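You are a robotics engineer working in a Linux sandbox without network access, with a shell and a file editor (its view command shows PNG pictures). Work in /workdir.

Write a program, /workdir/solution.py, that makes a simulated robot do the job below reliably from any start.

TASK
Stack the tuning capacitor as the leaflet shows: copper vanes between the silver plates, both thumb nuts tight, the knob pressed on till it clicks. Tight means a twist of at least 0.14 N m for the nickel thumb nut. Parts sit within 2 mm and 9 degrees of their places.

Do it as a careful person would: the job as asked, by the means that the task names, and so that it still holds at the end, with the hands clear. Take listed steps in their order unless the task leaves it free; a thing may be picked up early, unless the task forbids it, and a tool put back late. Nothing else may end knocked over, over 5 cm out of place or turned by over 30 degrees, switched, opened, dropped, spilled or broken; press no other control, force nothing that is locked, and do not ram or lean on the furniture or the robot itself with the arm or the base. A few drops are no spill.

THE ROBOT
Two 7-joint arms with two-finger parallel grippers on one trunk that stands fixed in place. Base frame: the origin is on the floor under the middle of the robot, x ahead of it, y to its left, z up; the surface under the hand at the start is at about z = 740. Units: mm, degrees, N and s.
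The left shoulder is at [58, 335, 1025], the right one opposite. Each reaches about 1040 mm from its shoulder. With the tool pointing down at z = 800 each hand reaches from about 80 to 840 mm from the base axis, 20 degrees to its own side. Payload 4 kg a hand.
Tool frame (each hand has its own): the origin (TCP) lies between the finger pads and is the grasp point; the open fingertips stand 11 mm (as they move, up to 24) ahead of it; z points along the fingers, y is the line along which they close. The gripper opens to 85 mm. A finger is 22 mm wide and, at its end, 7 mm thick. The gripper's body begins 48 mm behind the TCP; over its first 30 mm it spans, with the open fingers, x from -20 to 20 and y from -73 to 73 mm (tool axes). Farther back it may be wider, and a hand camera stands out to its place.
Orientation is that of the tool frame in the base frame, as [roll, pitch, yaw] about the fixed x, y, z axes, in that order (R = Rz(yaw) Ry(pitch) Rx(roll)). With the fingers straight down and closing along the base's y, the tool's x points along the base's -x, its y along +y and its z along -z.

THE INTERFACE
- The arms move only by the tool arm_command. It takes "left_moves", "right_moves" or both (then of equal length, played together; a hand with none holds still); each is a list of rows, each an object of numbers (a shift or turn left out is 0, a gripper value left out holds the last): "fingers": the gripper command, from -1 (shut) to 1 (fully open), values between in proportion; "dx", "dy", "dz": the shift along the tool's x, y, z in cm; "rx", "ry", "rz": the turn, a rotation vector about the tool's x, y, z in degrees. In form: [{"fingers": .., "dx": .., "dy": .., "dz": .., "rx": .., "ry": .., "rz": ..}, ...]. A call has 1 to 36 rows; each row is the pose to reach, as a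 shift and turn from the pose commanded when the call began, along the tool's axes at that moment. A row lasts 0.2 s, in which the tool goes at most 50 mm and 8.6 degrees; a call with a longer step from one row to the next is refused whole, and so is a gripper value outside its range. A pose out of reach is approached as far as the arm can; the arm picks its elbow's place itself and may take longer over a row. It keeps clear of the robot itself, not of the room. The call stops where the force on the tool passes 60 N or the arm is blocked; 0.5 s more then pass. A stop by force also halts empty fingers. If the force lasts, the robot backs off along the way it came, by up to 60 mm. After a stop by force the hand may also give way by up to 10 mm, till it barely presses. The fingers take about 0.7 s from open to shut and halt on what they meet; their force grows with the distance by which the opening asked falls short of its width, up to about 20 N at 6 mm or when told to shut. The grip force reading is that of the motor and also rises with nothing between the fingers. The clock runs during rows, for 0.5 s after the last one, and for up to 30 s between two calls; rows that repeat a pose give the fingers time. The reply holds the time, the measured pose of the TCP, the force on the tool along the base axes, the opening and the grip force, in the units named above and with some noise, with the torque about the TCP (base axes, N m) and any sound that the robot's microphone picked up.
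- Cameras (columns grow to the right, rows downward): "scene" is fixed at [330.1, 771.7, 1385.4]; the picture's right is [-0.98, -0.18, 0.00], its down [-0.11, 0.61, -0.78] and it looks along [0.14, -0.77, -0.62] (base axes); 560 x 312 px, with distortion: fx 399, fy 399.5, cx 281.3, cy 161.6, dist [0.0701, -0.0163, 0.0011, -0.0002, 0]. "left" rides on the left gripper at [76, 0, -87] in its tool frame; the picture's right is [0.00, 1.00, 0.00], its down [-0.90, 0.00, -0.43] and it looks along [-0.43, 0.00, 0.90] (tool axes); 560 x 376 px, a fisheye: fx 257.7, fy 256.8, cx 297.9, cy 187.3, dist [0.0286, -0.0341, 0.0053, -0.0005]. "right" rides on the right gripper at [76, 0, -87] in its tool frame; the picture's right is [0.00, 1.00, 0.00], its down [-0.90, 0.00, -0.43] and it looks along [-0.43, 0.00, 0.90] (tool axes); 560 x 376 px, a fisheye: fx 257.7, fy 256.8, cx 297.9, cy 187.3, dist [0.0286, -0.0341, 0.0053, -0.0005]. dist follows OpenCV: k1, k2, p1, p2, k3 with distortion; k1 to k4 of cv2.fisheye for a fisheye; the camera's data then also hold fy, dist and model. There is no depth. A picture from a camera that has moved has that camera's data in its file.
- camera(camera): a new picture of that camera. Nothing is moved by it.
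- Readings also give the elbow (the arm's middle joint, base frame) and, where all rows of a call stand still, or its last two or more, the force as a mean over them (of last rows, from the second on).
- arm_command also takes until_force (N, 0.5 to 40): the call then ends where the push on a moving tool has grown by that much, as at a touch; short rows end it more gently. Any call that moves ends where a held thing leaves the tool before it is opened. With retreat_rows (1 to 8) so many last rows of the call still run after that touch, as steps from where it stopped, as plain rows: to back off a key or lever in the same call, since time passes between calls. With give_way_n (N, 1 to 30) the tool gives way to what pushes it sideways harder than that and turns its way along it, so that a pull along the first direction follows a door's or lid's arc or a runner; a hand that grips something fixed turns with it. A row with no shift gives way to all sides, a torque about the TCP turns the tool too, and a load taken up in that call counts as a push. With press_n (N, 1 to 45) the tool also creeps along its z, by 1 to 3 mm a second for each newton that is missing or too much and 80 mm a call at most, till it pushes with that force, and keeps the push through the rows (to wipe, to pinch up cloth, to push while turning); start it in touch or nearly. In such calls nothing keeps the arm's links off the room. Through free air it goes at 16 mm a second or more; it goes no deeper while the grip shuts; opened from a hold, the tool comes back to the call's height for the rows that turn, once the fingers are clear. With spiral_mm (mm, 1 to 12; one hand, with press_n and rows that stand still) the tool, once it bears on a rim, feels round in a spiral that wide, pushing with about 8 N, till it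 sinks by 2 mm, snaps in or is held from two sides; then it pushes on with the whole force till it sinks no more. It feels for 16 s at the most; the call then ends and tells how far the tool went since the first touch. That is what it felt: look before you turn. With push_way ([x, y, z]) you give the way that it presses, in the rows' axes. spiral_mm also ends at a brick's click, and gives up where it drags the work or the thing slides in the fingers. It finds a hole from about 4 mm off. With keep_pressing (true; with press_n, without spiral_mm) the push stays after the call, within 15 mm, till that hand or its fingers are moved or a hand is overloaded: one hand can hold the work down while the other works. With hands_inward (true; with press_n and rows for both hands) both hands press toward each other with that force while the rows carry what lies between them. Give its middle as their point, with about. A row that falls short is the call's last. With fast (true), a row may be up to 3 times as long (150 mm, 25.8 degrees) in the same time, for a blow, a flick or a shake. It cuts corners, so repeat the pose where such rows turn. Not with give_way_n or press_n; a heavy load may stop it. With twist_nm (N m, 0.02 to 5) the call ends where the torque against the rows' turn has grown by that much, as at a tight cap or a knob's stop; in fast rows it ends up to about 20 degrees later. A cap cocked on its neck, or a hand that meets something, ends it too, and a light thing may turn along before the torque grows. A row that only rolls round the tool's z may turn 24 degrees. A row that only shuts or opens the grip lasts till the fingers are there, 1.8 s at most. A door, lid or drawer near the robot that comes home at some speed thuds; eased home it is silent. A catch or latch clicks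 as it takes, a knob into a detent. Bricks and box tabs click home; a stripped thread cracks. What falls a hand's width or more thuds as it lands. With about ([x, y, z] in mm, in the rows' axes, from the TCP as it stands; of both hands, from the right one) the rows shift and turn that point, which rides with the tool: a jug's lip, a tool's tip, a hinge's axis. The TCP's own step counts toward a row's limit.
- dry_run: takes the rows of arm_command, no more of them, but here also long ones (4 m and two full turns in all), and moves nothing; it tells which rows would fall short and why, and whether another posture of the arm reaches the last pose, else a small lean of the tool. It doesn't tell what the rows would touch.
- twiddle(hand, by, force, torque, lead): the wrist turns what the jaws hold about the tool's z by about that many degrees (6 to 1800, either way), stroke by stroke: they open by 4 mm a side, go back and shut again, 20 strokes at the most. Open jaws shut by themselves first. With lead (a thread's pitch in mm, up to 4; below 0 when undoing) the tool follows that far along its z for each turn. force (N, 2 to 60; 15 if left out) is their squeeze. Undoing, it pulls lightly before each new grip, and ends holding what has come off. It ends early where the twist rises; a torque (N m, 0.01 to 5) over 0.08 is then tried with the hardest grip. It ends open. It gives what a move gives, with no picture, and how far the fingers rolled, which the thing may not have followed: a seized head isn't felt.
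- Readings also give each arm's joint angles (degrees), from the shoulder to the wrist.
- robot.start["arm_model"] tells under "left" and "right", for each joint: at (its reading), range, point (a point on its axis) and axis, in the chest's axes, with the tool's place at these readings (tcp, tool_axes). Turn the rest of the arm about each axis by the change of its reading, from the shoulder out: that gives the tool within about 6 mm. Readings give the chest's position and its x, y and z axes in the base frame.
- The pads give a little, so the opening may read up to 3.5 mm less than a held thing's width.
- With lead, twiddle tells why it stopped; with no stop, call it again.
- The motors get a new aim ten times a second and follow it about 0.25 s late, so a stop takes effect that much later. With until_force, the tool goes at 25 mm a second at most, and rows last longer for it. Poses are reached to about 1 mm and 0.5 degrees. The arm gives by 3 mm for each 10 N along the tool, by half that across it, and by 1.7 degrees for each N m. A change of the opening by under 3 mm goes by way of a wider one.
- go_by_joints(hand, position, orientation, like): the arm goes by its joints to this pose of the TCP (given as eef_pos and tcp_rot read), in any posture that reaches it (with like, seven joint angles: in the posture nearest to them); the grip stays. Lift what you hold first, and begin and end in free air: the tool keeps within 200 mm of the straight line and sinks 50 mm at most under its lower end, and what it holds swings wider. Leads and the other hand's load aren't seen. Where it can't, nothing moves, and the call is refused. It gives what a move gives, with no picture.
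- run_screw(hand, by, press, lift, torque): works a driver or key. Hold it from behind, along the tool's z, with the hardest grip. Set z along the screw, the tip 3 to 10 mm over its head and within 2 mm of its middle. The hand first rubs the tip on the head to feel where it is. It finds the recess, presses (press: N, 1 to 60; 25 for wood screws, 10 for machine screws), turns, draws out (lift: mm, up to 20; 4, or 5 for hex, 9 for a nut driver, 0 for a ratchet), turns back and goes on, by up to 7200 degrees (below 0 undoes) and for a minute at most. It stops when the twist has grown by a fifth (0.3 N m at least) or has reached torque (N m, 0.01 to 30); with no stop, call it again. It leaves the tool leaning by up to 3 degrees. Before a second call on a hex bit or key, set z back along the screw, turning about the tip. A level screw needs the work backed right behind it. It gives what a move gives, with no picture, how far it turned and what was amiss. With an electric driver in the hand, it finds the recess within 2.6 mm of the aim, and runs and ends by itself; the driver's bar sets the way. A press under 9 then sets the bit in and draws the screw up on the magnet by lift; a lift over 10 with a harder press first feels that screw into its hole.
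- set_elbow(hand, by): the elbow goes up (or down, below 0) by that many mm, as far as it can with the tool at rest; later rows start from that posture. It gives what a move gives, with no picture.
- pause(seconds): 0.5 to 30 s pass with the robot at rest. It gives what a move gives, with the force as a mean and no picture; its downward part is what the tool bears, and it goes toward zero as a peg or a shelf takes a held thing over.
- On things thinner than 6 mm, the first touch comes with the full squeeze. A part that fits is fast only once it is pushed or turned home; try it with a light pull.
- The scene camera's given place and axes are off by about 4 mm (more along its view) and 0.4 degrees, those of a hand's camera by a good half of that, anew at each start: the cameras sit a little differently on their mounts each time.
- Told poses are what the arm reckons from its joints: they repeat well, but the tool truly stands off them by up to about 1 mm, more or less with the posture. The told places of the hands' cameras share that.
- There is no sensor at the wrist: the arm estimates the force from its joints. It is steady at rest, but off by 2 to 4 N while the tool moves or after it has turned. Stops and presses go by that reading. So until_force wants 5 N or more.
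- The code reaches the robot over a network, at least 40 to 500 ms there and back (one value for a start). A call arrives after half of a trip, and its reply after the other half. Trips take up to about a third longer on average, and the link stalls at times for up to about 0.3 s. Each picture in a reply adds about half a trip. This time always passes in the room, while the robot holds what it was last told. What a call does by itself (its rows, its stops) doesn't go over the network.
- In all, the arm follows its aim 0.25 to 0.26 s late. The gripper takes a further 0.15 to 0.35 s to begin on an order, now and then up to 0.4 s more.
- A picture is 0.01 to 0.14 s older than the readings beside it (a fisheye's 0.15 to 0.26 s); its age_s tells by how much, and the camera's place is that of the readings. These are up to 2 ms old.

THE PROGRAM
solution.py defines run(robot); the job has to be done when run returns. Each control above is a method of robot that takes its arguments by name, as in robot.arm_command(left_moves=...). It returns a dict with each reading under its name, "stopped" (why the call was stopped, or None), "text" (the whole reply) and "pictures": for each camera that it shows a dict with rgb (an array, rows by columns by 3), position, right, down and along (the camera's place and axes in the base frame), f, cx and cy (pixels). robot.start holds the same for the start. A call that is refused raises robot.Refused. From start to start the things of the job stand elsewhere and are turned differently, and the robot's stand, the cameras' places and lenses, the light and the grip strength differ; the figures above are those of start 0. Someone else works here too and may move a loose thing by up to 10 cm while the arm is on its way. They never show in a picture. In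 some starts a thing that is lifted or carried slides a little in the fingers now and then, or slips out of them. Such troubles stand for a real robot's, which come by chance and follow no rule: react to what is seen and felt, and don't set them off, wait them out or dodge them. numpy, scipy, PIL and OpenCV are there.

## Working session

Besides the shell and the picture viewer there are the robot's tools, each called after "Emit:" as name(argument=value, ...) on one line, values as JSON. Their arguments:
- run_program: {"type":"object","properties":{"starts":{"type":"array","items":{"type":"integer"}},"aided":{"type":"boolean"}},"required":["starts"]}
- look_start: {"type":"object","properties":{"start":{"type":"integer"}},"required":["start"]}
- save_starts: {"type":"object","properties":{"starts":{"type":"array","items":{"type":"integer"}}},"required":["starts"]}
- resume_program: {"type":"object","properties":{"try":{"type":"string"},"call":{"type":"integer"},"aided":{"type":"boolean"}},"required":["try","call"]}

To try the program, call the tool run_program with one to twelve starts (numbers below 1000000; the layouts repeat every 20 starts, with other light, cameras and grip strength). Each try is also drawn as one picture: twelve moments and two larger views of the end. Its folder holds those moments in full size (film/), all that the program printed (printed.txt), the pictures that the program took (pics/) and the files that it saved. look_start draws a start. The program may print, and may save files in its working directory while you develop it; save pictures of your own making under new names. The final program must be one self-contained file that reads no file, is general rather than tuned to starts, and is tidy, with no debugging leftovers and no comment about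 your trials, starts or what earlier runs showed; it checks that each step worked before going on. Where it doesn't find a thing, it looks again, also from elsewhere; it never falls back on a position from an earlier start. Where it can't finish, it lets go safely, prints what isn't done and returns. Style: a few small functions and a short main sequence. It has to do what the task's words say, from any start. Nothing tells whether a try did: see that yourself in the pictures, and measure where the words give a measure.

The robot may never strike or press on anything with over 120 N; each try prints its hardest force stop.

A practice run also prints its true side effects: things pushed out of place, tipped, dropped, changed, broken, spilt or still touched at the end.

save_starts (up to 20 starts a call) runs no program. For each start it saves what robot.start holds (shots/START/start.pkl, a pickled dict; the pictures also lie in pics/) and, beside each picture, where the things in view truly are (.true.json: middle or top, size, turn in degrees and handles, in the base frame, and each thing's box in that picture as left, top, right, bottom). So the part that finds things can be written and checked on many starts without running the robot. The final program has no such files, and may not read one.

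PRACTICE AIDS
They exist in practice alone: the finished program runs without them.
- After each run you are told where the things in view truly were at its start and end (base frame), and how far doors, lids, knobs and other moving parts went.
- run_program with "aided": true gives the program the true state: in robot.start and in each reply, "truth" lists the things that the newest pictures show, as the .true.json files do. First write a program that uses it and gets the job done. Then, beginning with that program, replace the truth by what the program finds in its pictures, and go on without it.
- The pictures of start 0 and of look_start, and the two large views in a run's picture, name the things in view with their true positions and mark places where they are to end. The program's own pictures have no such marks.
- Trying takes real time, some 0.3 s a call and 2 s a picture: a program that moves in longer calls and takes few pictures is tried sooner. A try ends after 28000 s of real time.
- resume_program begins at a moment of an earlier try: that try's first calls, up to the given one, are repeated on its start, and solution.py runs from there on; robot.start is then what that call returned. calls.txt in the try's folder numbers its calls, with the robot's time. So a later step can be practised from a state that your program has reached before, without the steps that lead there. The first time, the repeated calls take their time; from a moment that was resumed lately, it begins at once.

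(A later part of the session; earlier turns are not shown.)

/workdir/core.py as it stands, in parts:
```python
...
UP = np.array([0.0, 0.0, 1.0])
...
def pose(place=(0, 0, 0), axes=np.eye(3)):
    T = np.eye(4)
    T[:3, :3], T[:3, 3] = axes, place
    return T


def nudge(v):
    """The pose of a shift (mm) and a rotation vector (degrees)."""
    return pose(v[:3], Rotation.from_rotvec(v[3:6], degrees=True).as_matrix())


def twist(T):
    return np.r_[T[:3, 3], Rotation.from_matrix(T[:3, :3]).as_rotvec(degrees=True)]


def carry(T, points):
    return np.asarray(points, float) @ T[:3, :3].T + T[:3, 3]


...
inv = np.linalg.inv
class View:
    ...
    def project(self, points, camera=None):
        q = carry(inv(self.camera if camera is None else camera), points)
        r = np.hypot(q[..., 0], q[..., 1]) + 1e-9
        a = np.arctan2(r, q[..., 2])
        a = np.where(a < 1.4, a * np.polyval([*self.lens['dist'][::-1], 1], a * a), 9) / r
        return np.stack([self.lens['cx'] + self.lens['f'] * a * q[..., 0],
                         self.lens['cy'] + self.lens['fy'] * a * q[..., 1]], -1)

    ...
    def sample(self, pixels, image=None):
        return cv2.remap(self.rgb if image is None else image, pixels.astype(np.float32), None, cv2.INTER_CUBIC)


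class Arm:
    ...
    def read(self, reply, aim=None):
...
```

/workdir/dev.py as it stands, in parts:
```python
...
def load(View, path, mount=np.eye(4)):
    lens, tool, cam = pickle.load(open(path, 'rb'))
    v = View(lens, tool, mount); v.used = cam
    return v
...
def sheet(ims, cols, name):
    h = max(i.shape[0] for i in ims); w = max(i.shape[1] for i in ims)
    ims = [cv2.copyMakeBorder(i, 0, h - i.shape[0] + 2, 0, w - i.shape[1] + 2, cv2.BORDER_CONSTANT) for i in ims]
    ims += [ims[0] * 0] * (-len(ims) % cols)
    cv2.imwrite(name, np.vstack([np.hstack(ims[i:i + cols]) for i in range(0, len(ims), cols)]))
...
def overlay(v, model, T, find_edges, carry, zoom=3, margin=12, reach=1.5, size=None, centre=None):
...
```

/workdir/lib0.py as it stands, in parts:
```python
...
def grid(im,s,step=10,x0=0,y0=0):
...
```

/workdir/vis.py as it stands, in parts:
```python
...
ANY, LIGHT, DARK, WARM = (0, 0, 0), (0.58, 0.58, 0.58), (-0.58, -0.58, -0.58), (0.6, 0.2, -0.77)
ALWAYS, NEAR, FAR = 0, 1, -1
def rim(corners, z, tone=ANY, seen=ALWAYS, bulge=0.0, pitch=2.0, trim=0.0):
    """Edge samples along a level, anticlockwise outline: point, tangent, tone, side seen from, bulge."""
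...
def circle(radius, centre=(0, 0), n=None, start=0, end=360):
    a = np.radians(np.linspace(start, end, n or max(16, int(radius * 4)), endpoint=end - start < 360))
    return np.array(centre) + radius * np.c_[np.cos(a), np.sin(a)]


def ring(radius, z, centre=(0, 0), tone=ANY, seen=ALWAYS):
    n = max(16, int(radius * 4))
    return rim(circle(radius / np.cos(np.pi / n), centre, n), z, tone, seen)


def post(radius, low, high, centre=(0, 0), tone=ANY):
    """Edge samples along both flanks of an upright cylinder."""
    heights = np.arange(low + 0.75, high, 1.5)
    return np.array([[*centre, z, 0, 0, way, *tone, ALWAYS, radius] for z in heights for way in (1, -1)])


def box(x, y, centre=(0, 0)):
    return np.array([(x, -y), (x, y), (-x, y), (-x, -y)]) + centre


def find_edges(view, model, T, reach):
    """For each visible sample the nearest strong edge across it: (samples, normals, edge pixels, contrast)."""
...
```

View /workdir/v/p1.png

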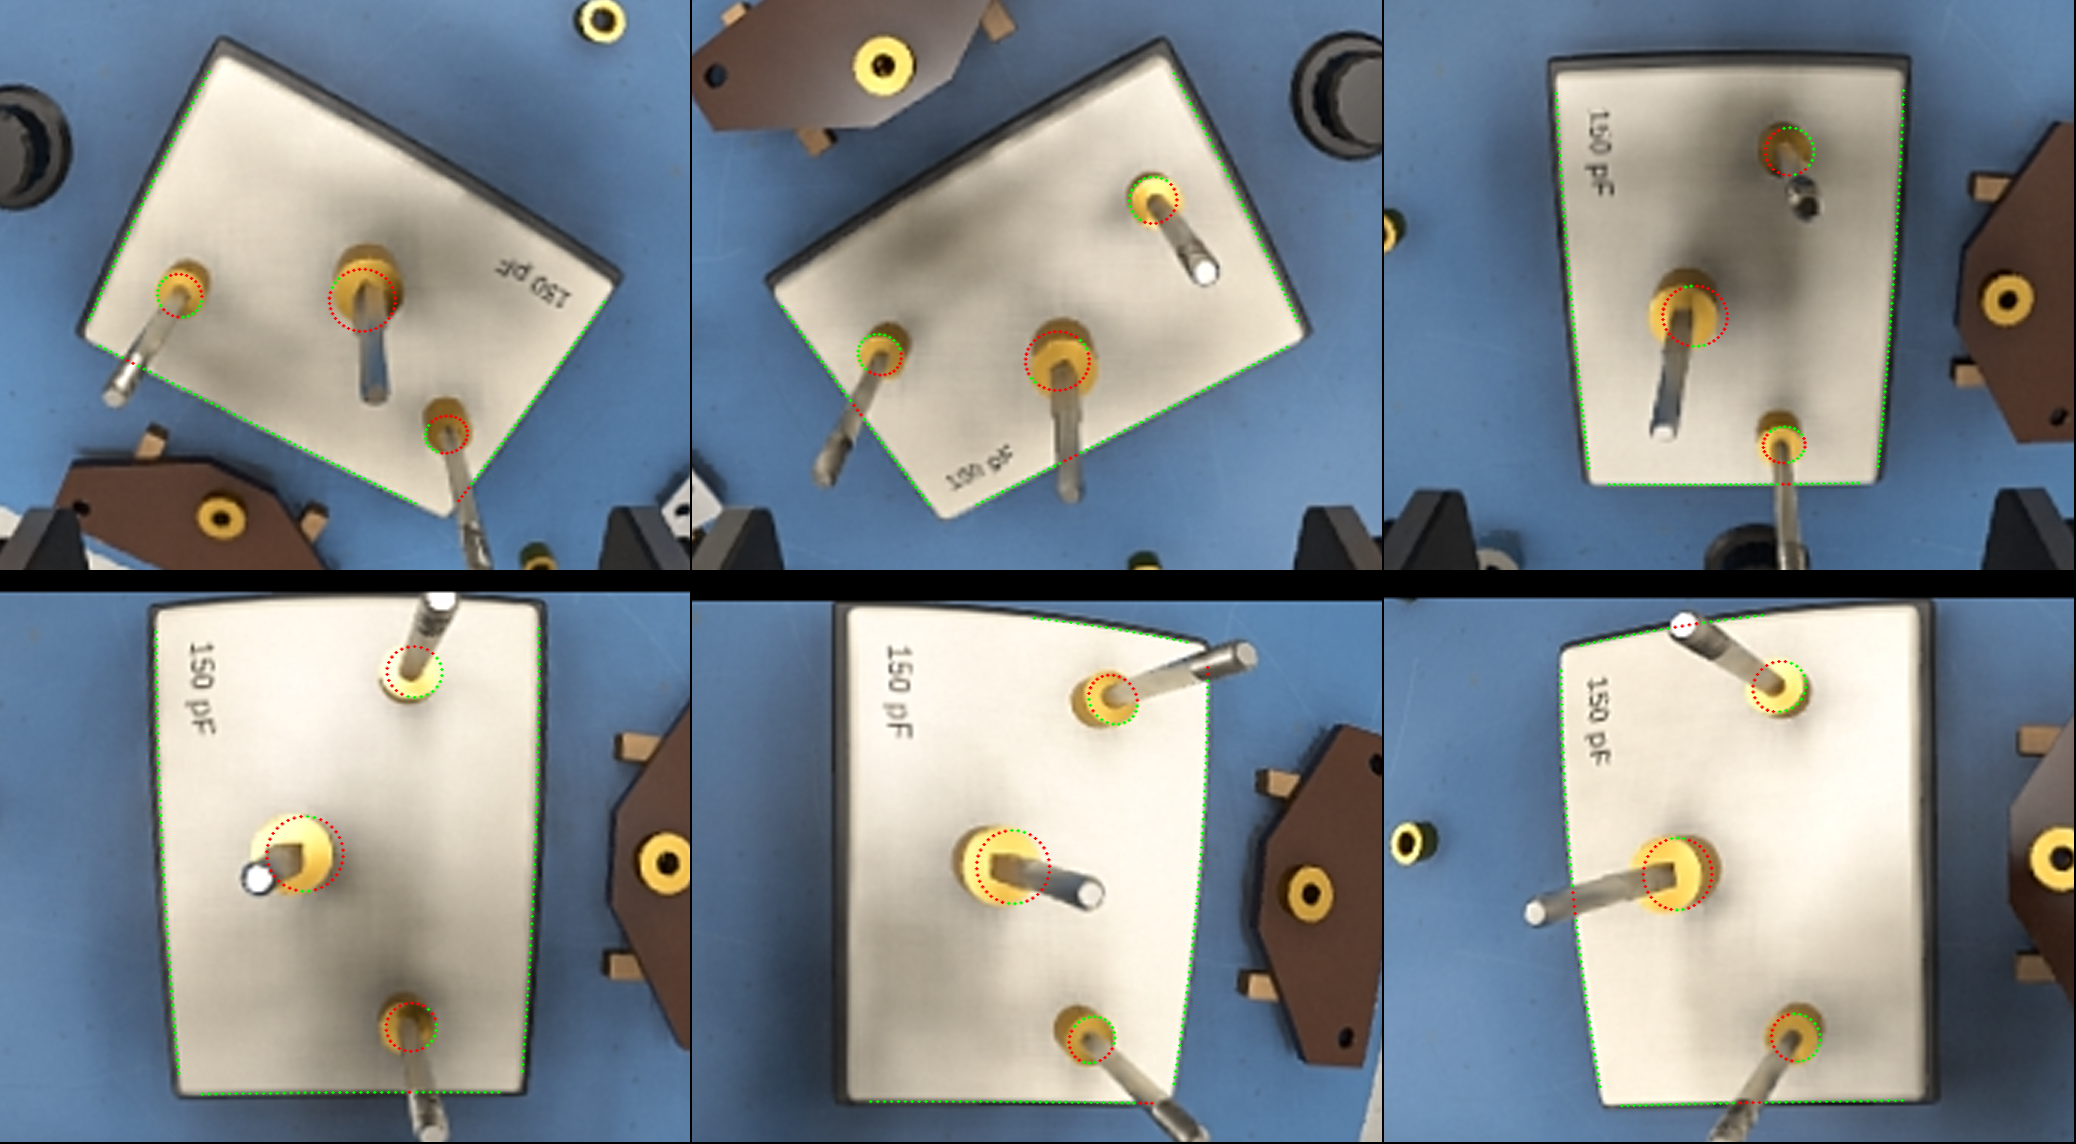

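```bash
cd /workdir; cat > shapefit.py <<'EOF'
def shapefit(fn, p0, sets, pose_sig, mount_sig, view_sig, reaches=(4,3,2,2,1.5,1.5), shape_sig=3):
    """sets: list of (views, T). Joint fit of shape, poses, mounts, and per-view camera errors."""
    names=list(p0); p=np.array([p0[k] for k in names],float); ns=len(p)
    nv=sum(len(v) for v,_ in sets)
    sig=np.r_[np.full(ns,shape_sig),np.tile(np.r_[pose_sig,mount_sig],len(sets)),np.tile(view_sig,nv)]+1e-5
    x=np.zeros(len(sig)); base=[[v.camera.copy() for v in vs] for vs,_ in sets]
    for reach in reaches:
        H=np.diag(sig**-2.0); g=x/sig**2; k=0; allr=[]
        m=fn(**dict(zip(names,p+x[:ns])))
        ms=[]
        for i in range(ns):
            for e in (0.01,-0.01):
                q=p+x[:ns]; q[i]+=e; mm=fn(**dict(zip(names,q)))
                if mm.shape==m.shape: break
            ms.append((mm,e))
        for si,(vs,T) in enumerate(sets):
            o=ns+12*si
            for vi,v in enumerate(vs):
                ov=ns+12*len(sets)+6*k; k+=1
                idx=np.r_[np.arange(o,o+12),np.arange(ov,ov+6)]
                cam=lambda y: base[si][vi]@nudge(y[6:12])@nudge(y[12:18])
                y=x[idx]; v.camera=cam(y); TT=T@nudge(y[:6])
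                pts,n,f,c,ok=find_edges(v,m,TT,reach)
                if len(c)==0: continue
                def P(mm):
                    s=inv(TT)[:3]@np.r_[v.camera[:3,3],1]-mm[ok,:3]; sw=np.cross(mm[ok,3:6],s); sw/=np.linalg.norm(sw,axis=1)[:,None]
                    return mm[ok,:3]+mm[ok,10:11]*sw
                res=lambda y,pp: np.sum(n*(v.project(carry(T@nudge(y[:6]),pp),cam(y))-f),1)
                r=res(y,pts)
                J=np.array([(res(y,P(mm))-r)/e for mm,e in ms]+[(res(y+0.01*np.eye(18)[j],pts)-r)/0.01 for j in range(18)]).T
                w=np.clip((c-4)/16,0,1)/(1+(r/(0.45*reach))**2)**2
                ii=np.r_[np.arange(ns),idx]
                H[np.ix_(ii,ii)]+=J.T@(J*w[:,None]); g[ii]+=J.T@(w*r); allr.append(r[c>10])
        x-=np.linalg.solve(H,g)
    allr=np.concatenate(allr)
    print({k:round(float(a),2) for k,a in zip(names,p+x[:ns])},'medres',np.median(np.abs(allr)).round(3))
    out=[]
    for si,(vs,T) in enumerate(sets):
        o=ns+12*si; out.append(T@nudge(x[o:o+6])); print('  pose',twist(out[-1]),'mount',x[o+6:o+12])
    return dict(zip(names,p+x[:ns])),out,x[ns+12*len(sets):].reshape(-1,6)
EOF
cat > t1.py <<'EOF'
exec(open('core.py').read()+open('vis.py').read()+open('shapefit.py').read()); from dev import *
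VV=[[load(View,f'runs/{st}/f{k}.pkl',nudge(np.array(m))) for k in range(35)] for st,m in [('005_start0',[0.38,-2.19,1.32,0.02,0.19,-0.19]),('005_start20',[1.89,1.17,-1.12,0.05,0.17,0.15])]]
def frame(hx,hy,zt,r,rx,ry,sx,z1,z2,r1,r2,zb,bx,by,tip,stip,tr):
    parts=[rim(box(hx-r,hy-r),zt-r,LIGHT,FAR,r,trim=4),rim(box(bx,by),zb,LIGHT,NEAR,trim=4)]
    for c,rr,z,t in [((rx,ry),r1,z1,tip),((rx,-ry),r1,z1,tip),((sx,0),r2,z2,stip)]:
        parts+=[ring(rr,z,c,WARM,FAR),ring(rr,zt,c,WARM,NEAR),post(rr,23,32,c,WARM),ring(tr,t,c)]
    return np.vstack(parts)
p0=dict(hx=49,hy=68,zt=22,r=1.5,rx=16,ry=45,sx=-11,z1=32,z2=38,r1=7,r2=9.5,zb=14,bx=49,by=68,tip=102,stip=103,tr=2.2)
idx=list(range(22))
p,Ts,pv=shapefit(frame,p0,[([V[k] for k in idx],pose([456,85,750])) for V in VV],[3,3,1,0,0,2],[2,2,2,.3,.3,.3],[.1,.1,.1,.03,.03,.03],reaches=(5,4,4,3,3,2,2,1.5,1.5,1.5))
print(pv.std(0))
V=VV[1]
sheet([overlay(V[k],frame(**p),Ts[1],find_edges,carry,size=(330,220),zoom=2) for k in [0,6,12,13,18,20]],3,'v/p1.png')
pickle.dump([[v.camera for v in V] for V in VV],open('cams.pkl','wb'))
EOF
time python3 t1.py
```

```text
Traceback (most recent call last):
  File "/workdir/t1.py", line 10, in <module>
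    p,Ts,pv=shapefit(frame,p0,[([V[k] for k in idx],pose([456,85,750])) for V in VV],[3,3,1,0,0,2],[2,2,2,.3,.3,.3],[.1,.1,.1,.03,.03,.03],reaches=(5,4,4,3,3,2,2,1.5,1.5,1.5))
            ~~~~~~~~^^^^^^^^^^^^^^^^^^^^^^^^^^^^^^^^^^^^^^^^^^^^^^^^^^^^^^^^^^^^^^^^^^^^^^^^^^^^^^^^^^^^^^^^^^^^^^^^^^^^^^^^^^^^^^^^^^^^^^^^^^^^^^^^^^^^^^^^^^^^^^^^^^^^^^^^^^^
  File "<string>", line 277, in shapefit
  File "<string>", line 273, in P
IndexError: boolean index did not match indexed array along axis 0; size of axis is 704 but size of corresponding boolean axis is 702

real	0m0.423s
user	0m0.518s
sys	0m0.093s
```

View /workdir/v/p1.png

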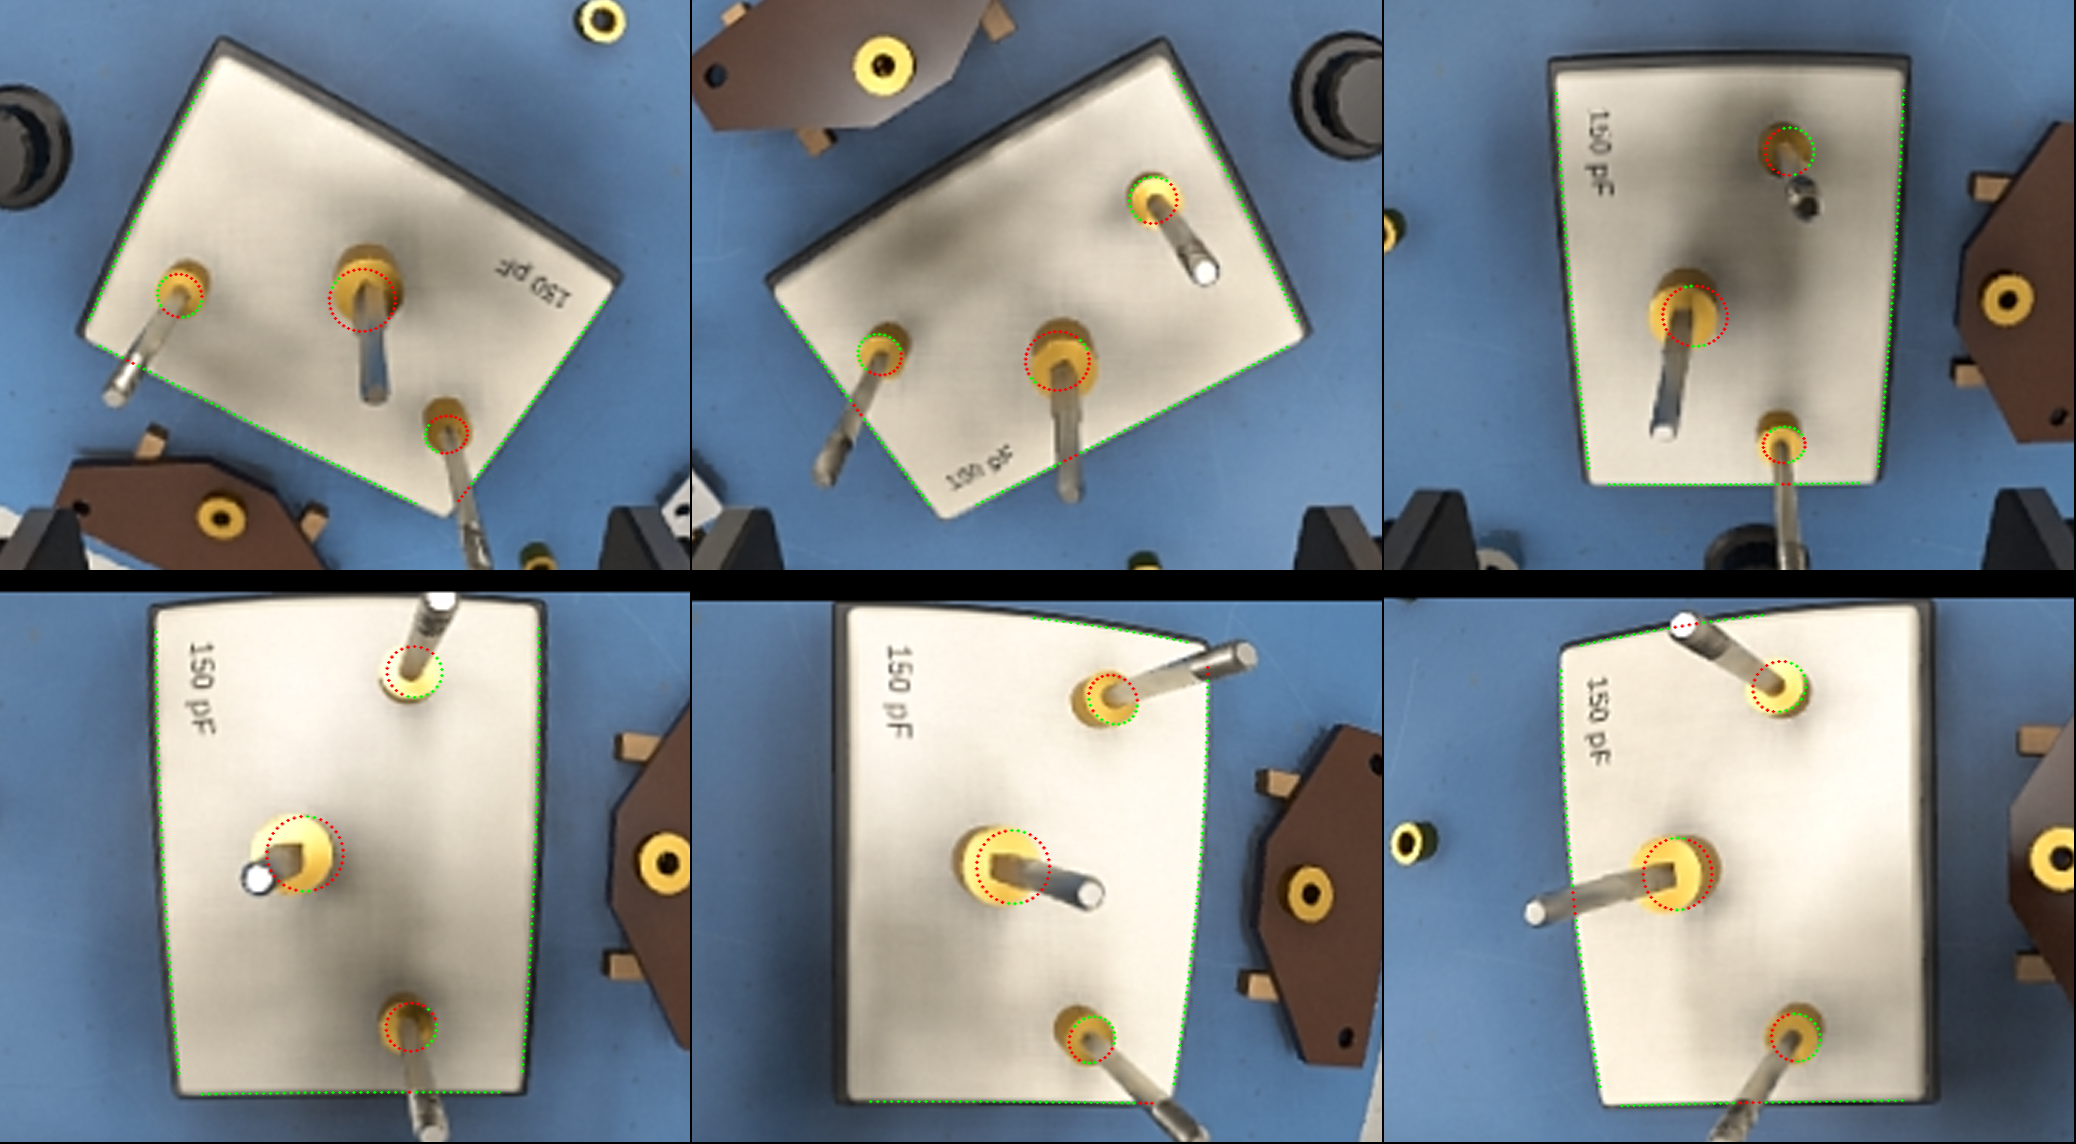

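```bash
cd /workdir; sed -i 's/p=np.array(\[p0\[k\] for k in names\],float); ns=len(p)/p=np.array([p0[k] for k in names],float)+np.random.RandomState(0).uniform(0.02,0.04,len(names)); ns=len(p)/' shapefit.py; sed -i 's/zoom=2) for k in \[0,6,12,13,18,20\]\],3/zoom=2) for k in [6,12,18,20]],2/' t1.py; time python3 t1.py
```

```text
{'hx': 48.93, 'hy': 67.86, 'zt': 21.89, 'r': 3.62, 'rx': 14.93, 'ry': 45.06, 'sx': -13.06, 'z1': 33.32, 'z2': 39.25, 'r1': 6.88, 'r2': 9.41, 'zb': 15.51, 'bx': 48.73, 'by': 67.55, 'tip': 101.16, 'stip': 103.82, 'tr': 1.97} medres 0.161
  pose [456.19  85.06 751.03   0.     0.    -0.03] mount [-0.34 -0.47  0.25 -0.12  0.08 -0.01]
  pose [456.02  84.59 751.27  -0.     0.    -0.03] mount [-0.42 -0.12  0.27 -0.04  0.08  0.03]
[0.05 0.04 0.03 0.01 0.01 0.01]
real	0m2.762s
user	0m2.861s
sys	0m0.108s
```

```bash
cd /workdir; cat > t2.py <<'EOF'
exec(open('core.py').read()+open('vis.py').read()+open('shapefit.py').read()); from dev import *
import lib0
VV=[[load(View,f'runs/{st}/f{k}.pkl') for k in range(35)] for st in ['005_start0','005_start20']]
for V,C in zip(VV,pickle.load(open('cams.pkl','rb'))):
    m=np.mean([twist(inv(V[k].told)@C[k]) for k in range(22)],0); print(m)
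    for k,v in enumerate(V): v.camera=C[k] if k<22 else v.told@nudge(m)
def side(v,c,z0,z1,w=14,s=0.12):
    d=np.array([*c,0])-v.camera[:3,3]; d[2]=0; d/=np.linalg.norm(d); e=np.cross(d,UP)
    U,Z=np.meshgrid(np.arange(-w,w,s),np.arange(z1,z0,-s))
    return lib0.grid(bgr(v.sample(v.project(np.array([*c,0])+U[...,None]*e+Z[...,None]*UP))),s,5,-w,-z1)
if __name__=='__main__':
    V=VV[1]; F=np.array([456.02,84.59])
    sheet([side(V[12],F+[15,-45],820,862,8),side(V[13],F+[15,-45],820,862,8),side(V[18],F+[-13,0],820,862,8),side(V[19],F+[-13,0],820,862,8),side(V[23],F+[15,-45],820,862,8),side(V[23],F+[15,-45],760,802,10),side(V[23],F+[-13,0],760,802,12),side(V[27],[466,-33],745,787,24)],8,'v/p2.png')
EOF
python3 t2.py
```

```text
[ 0.03 -2.65  1.57 -0.1   0.27 -0.19]
[ 1.47  1.04 -0.84  0.01  0.25  0.18]
```

View /workdir/v/p2.png

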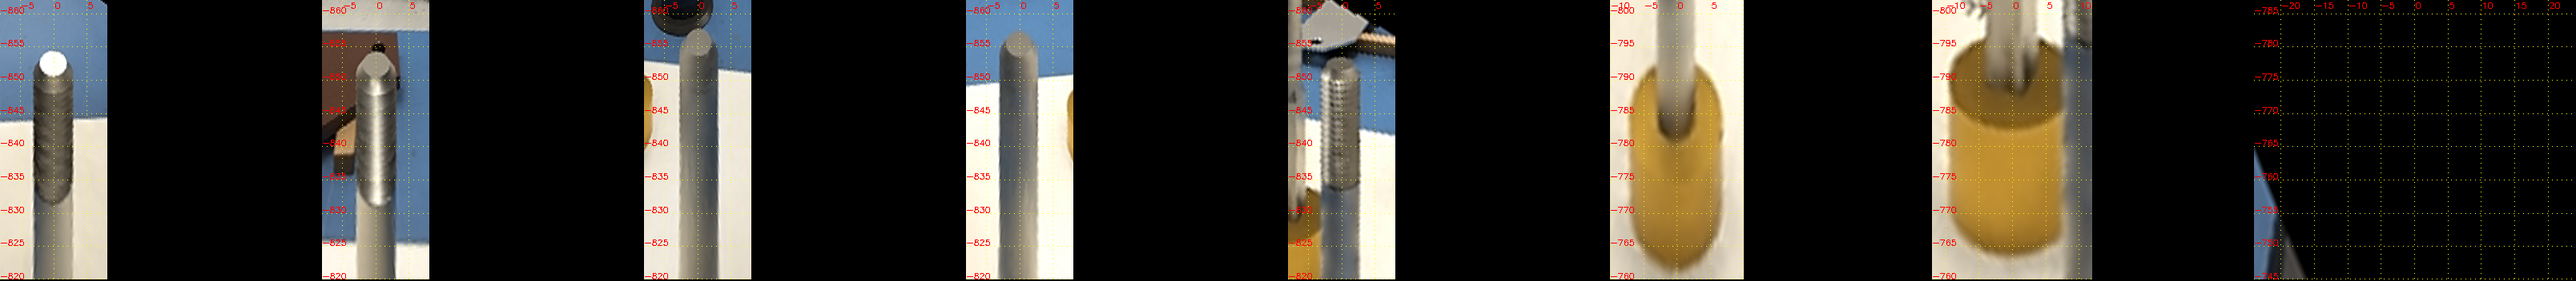

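View /workdir/v/p1.png

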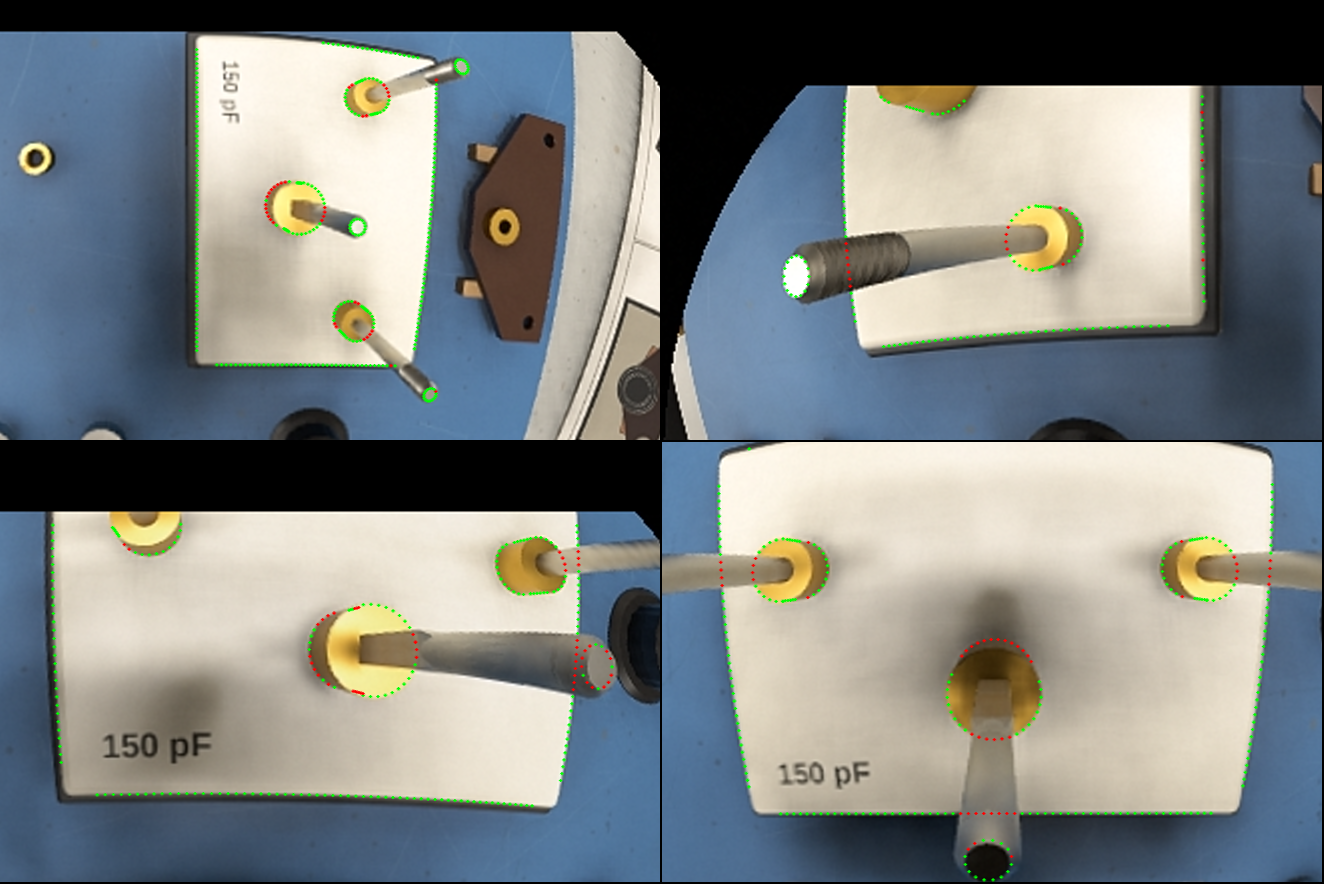

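```bash
cd /workdir; cat > t3.py <<'EOF'
exec(open('t2.py').read().split("if __name__")[0])
def go(fn,p0,T,idx,sig=[3,3,0,0,0,2],show=None):
    sets=[([V[k] for k in idx],T) for V in VV]
    keepc=[[v.camera.copy() for v in V] for V in VV]
    p,Ts,pv=shapefit(fn,p0,sets,sig,[0]*6,[.15,.15,.15,.03,.03,.03],reaches=(5,4,4,3,3,2,2,1.5,1.5,1.5))
    ims=[overlay(VV[1][k],fn(**p),Ts[1],find_edges,carry,size=(130,130),zoom=2.5) for k in show]
    for V,C in zip(VV,keepc):
        for v,c in zip(V,C): v.camera=c
    return ims
def mirror(h): return [(x,-y) for x,y in h[::-1]]+h
ims=[]
def plate(a,b,c,d,e,hy,hr,z):
    return np.vstack([rim(mirror([(b,d),(c,e),(-a,e)]),z,trim=1),ring(hr,z,(0,hy)),ring(hr,z,(0,-hy))])
ims+=go(plate,dict(a=15.5,b=20.5,c=7,d=36,e=53,hy=45,hr=3.4,z=10.5),pose([462.5,280,751]),[2,16,17,18,20,21,29,1],show=[18])
def top(a,b,c,d,e,hy,hr,z,bx,bz,br,bb,z0):
    o=mirror([(b,e),(c,e),(-a,d)])
    return np.vstack([rim(o,z,trim=1,seen=FAR),rim(o,z0,trim=1,seen=NEAR),ring(hr,z,(0,hy)),ring(hr,z,(0,-hy)),ring(br,bz,(bx,0),WARM),ring(bb,bz,(bx,0),DARK)])
ims+=go(top,dict(a=41,b=10,c=-13,d=13,e=55,hy=45,hr=3.4,z=15,bx=-28,bz=22,br=8.5,bb=3.3,z0=9),pose([571,85,751]),[0,1,4,5,7,12,13,14,30,31,32,33,34],show=[32,33,7])
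def vane(R,a,b,z,hz,hr,sq):
    o=np.vstack([circle(R,n=24,start=-90,end=90),[(-a,b),(-a,-b)]])
    return np.vstack([rim(o,z,WARM,pitch=2.5),ring(hr,hz),rim(box(sq,sq),hz,DARK,pitch=1,trim=.7)])
ims+=go(vane,dict(R=42,a=10,b=8,z=1.5,hz=11.5,hr=9,sq=3.2),pose([398,-120,751]),[22,23,24,25,26,11,13,28],show=[23,24])
def nut(R,z,r): return np.vstack([ring(R,z),ring(r,z,tone=DARK)])
ims+=go(nut,dict(R=11,z=12,r=3),pose([366,-30,751]),[22,23,25,26,27,13,14,17,28],[4,4,0,0,0,0],show=[26,27])
def knob(R,z0,r,z): return np.vstack([ring(R,z0,tone=DARK),ring(r,z,seen=FAR,tone=DARK)])
ims+=go(knob,dict(R=20,z0=1,r=14,z=22),pose([466,-33,751]),[22,23,24,25,11,12,13,14,17,18],[4,4,0,0,0,0],show=[23,24,12])
def sp(R,z,r): return np.vstack([ring(R,z,tone=WARM),ring(r,z,tone=DARK)])
ims+=go(sp,dict(R=6.5,z=10,r=3.6),pose([342,106,751]),[2,16,17,18,19,20,21,6],[4,4,0,0,0,0],show=[17])
sheet(ims,4,'v/p1.png')
EOF
python3 t3.py
```

```text
[ 0.03 -2.65  1.57 -0.1   0.27 -0.19]
[ 1.47  1.04 -0.84  0.01  0.25  0.18]
{'a': 16.04, 'b': 20.29, 'c': 6.33, 'd': 36.22, 'e': 53.16, 'hy': 45.08, 'hr': 2.95, 'z': 11.3} medres 0.094
  pose [463.01 280.08 751.     0.     0.     0.03] mount [ 0. -0.  0.  0.  0. -0.]
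  pose [462.86 280.03 751.    -0.     0.    -0.  ] mount [-0.  0. -0.  0. -0. -0.]
{'a': 40.73, 'b': 10.19, 'c': -13.73, 'd': 12.96, 'e': 54.86, 'hy': 44.93, 'hr': 3.47, 'z': 16.72, 'bx': -27.73, 'bz': 23.46, 'br': 8.15, 'bb': 3.16, 'z0': 10.55} medres 0.151
  pose [568.83  85.11 751.     0.    -0.    -0.05] mount [ 0.  0. -0. -0.  0. -0.]
  pose [568.73  84.51 751.    -0.    -0.    -0.03] mount [-0. -0.  0. -0. -0. -0.]
{'R': 42.14, 'a': 9.2, 'b': 7.9, 'z': 2.99, 'hz': 13.35, 'hr': 9.49, 'sq': 3.05} medres 0.104
  pose [ 398.2  -119.6   751.     -0.      0.      0.01] mount [-0.  0. -0. -0.  0.  0.]
  pose [ 397.9  -120.38  751.     -0.      0.     -0.06] mount [ 0. -0.  0.  0. -0. -0.]
{'R': 10.88, 'z': 14.52, 'r': 3.07} medres 0.131
  pose [363.25 -26.83 751.     0.     0.    -0.  ] mount [-0.  0. -0. -0. -0. -0.]
  pose [362.84 -27.46 751.     0.     0.     0.  ] mount [ 0.  0.  0. -0.  0. -0.]
{'R': 20.96, 'z0': 1.95, 'r': 14.6, 'z': 19.76} medres 0.169
  pose [465.09 -32.88 751.    -0.     0.     0.  ] mount [ 0.  0. -0.  0.  0.  0.]
  pose [464.86 -33.46 751.    -0.    -0.    -0.  ] mount [ 0. -0.  0.  0.  0.  0.]
{'R': 6.73, 'z': 10.15, 'r': 3.73} medres 0.155
  pose [342.17 106.07 751.    -0.    -0.     0.  ] mount [ 0.  0.  0. -0.  0.  0.]
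  pose [341.6  105.79 751.     0.     0.    -0.  ] mount [ 0. -0. -0.  0.  0.  0.]
```

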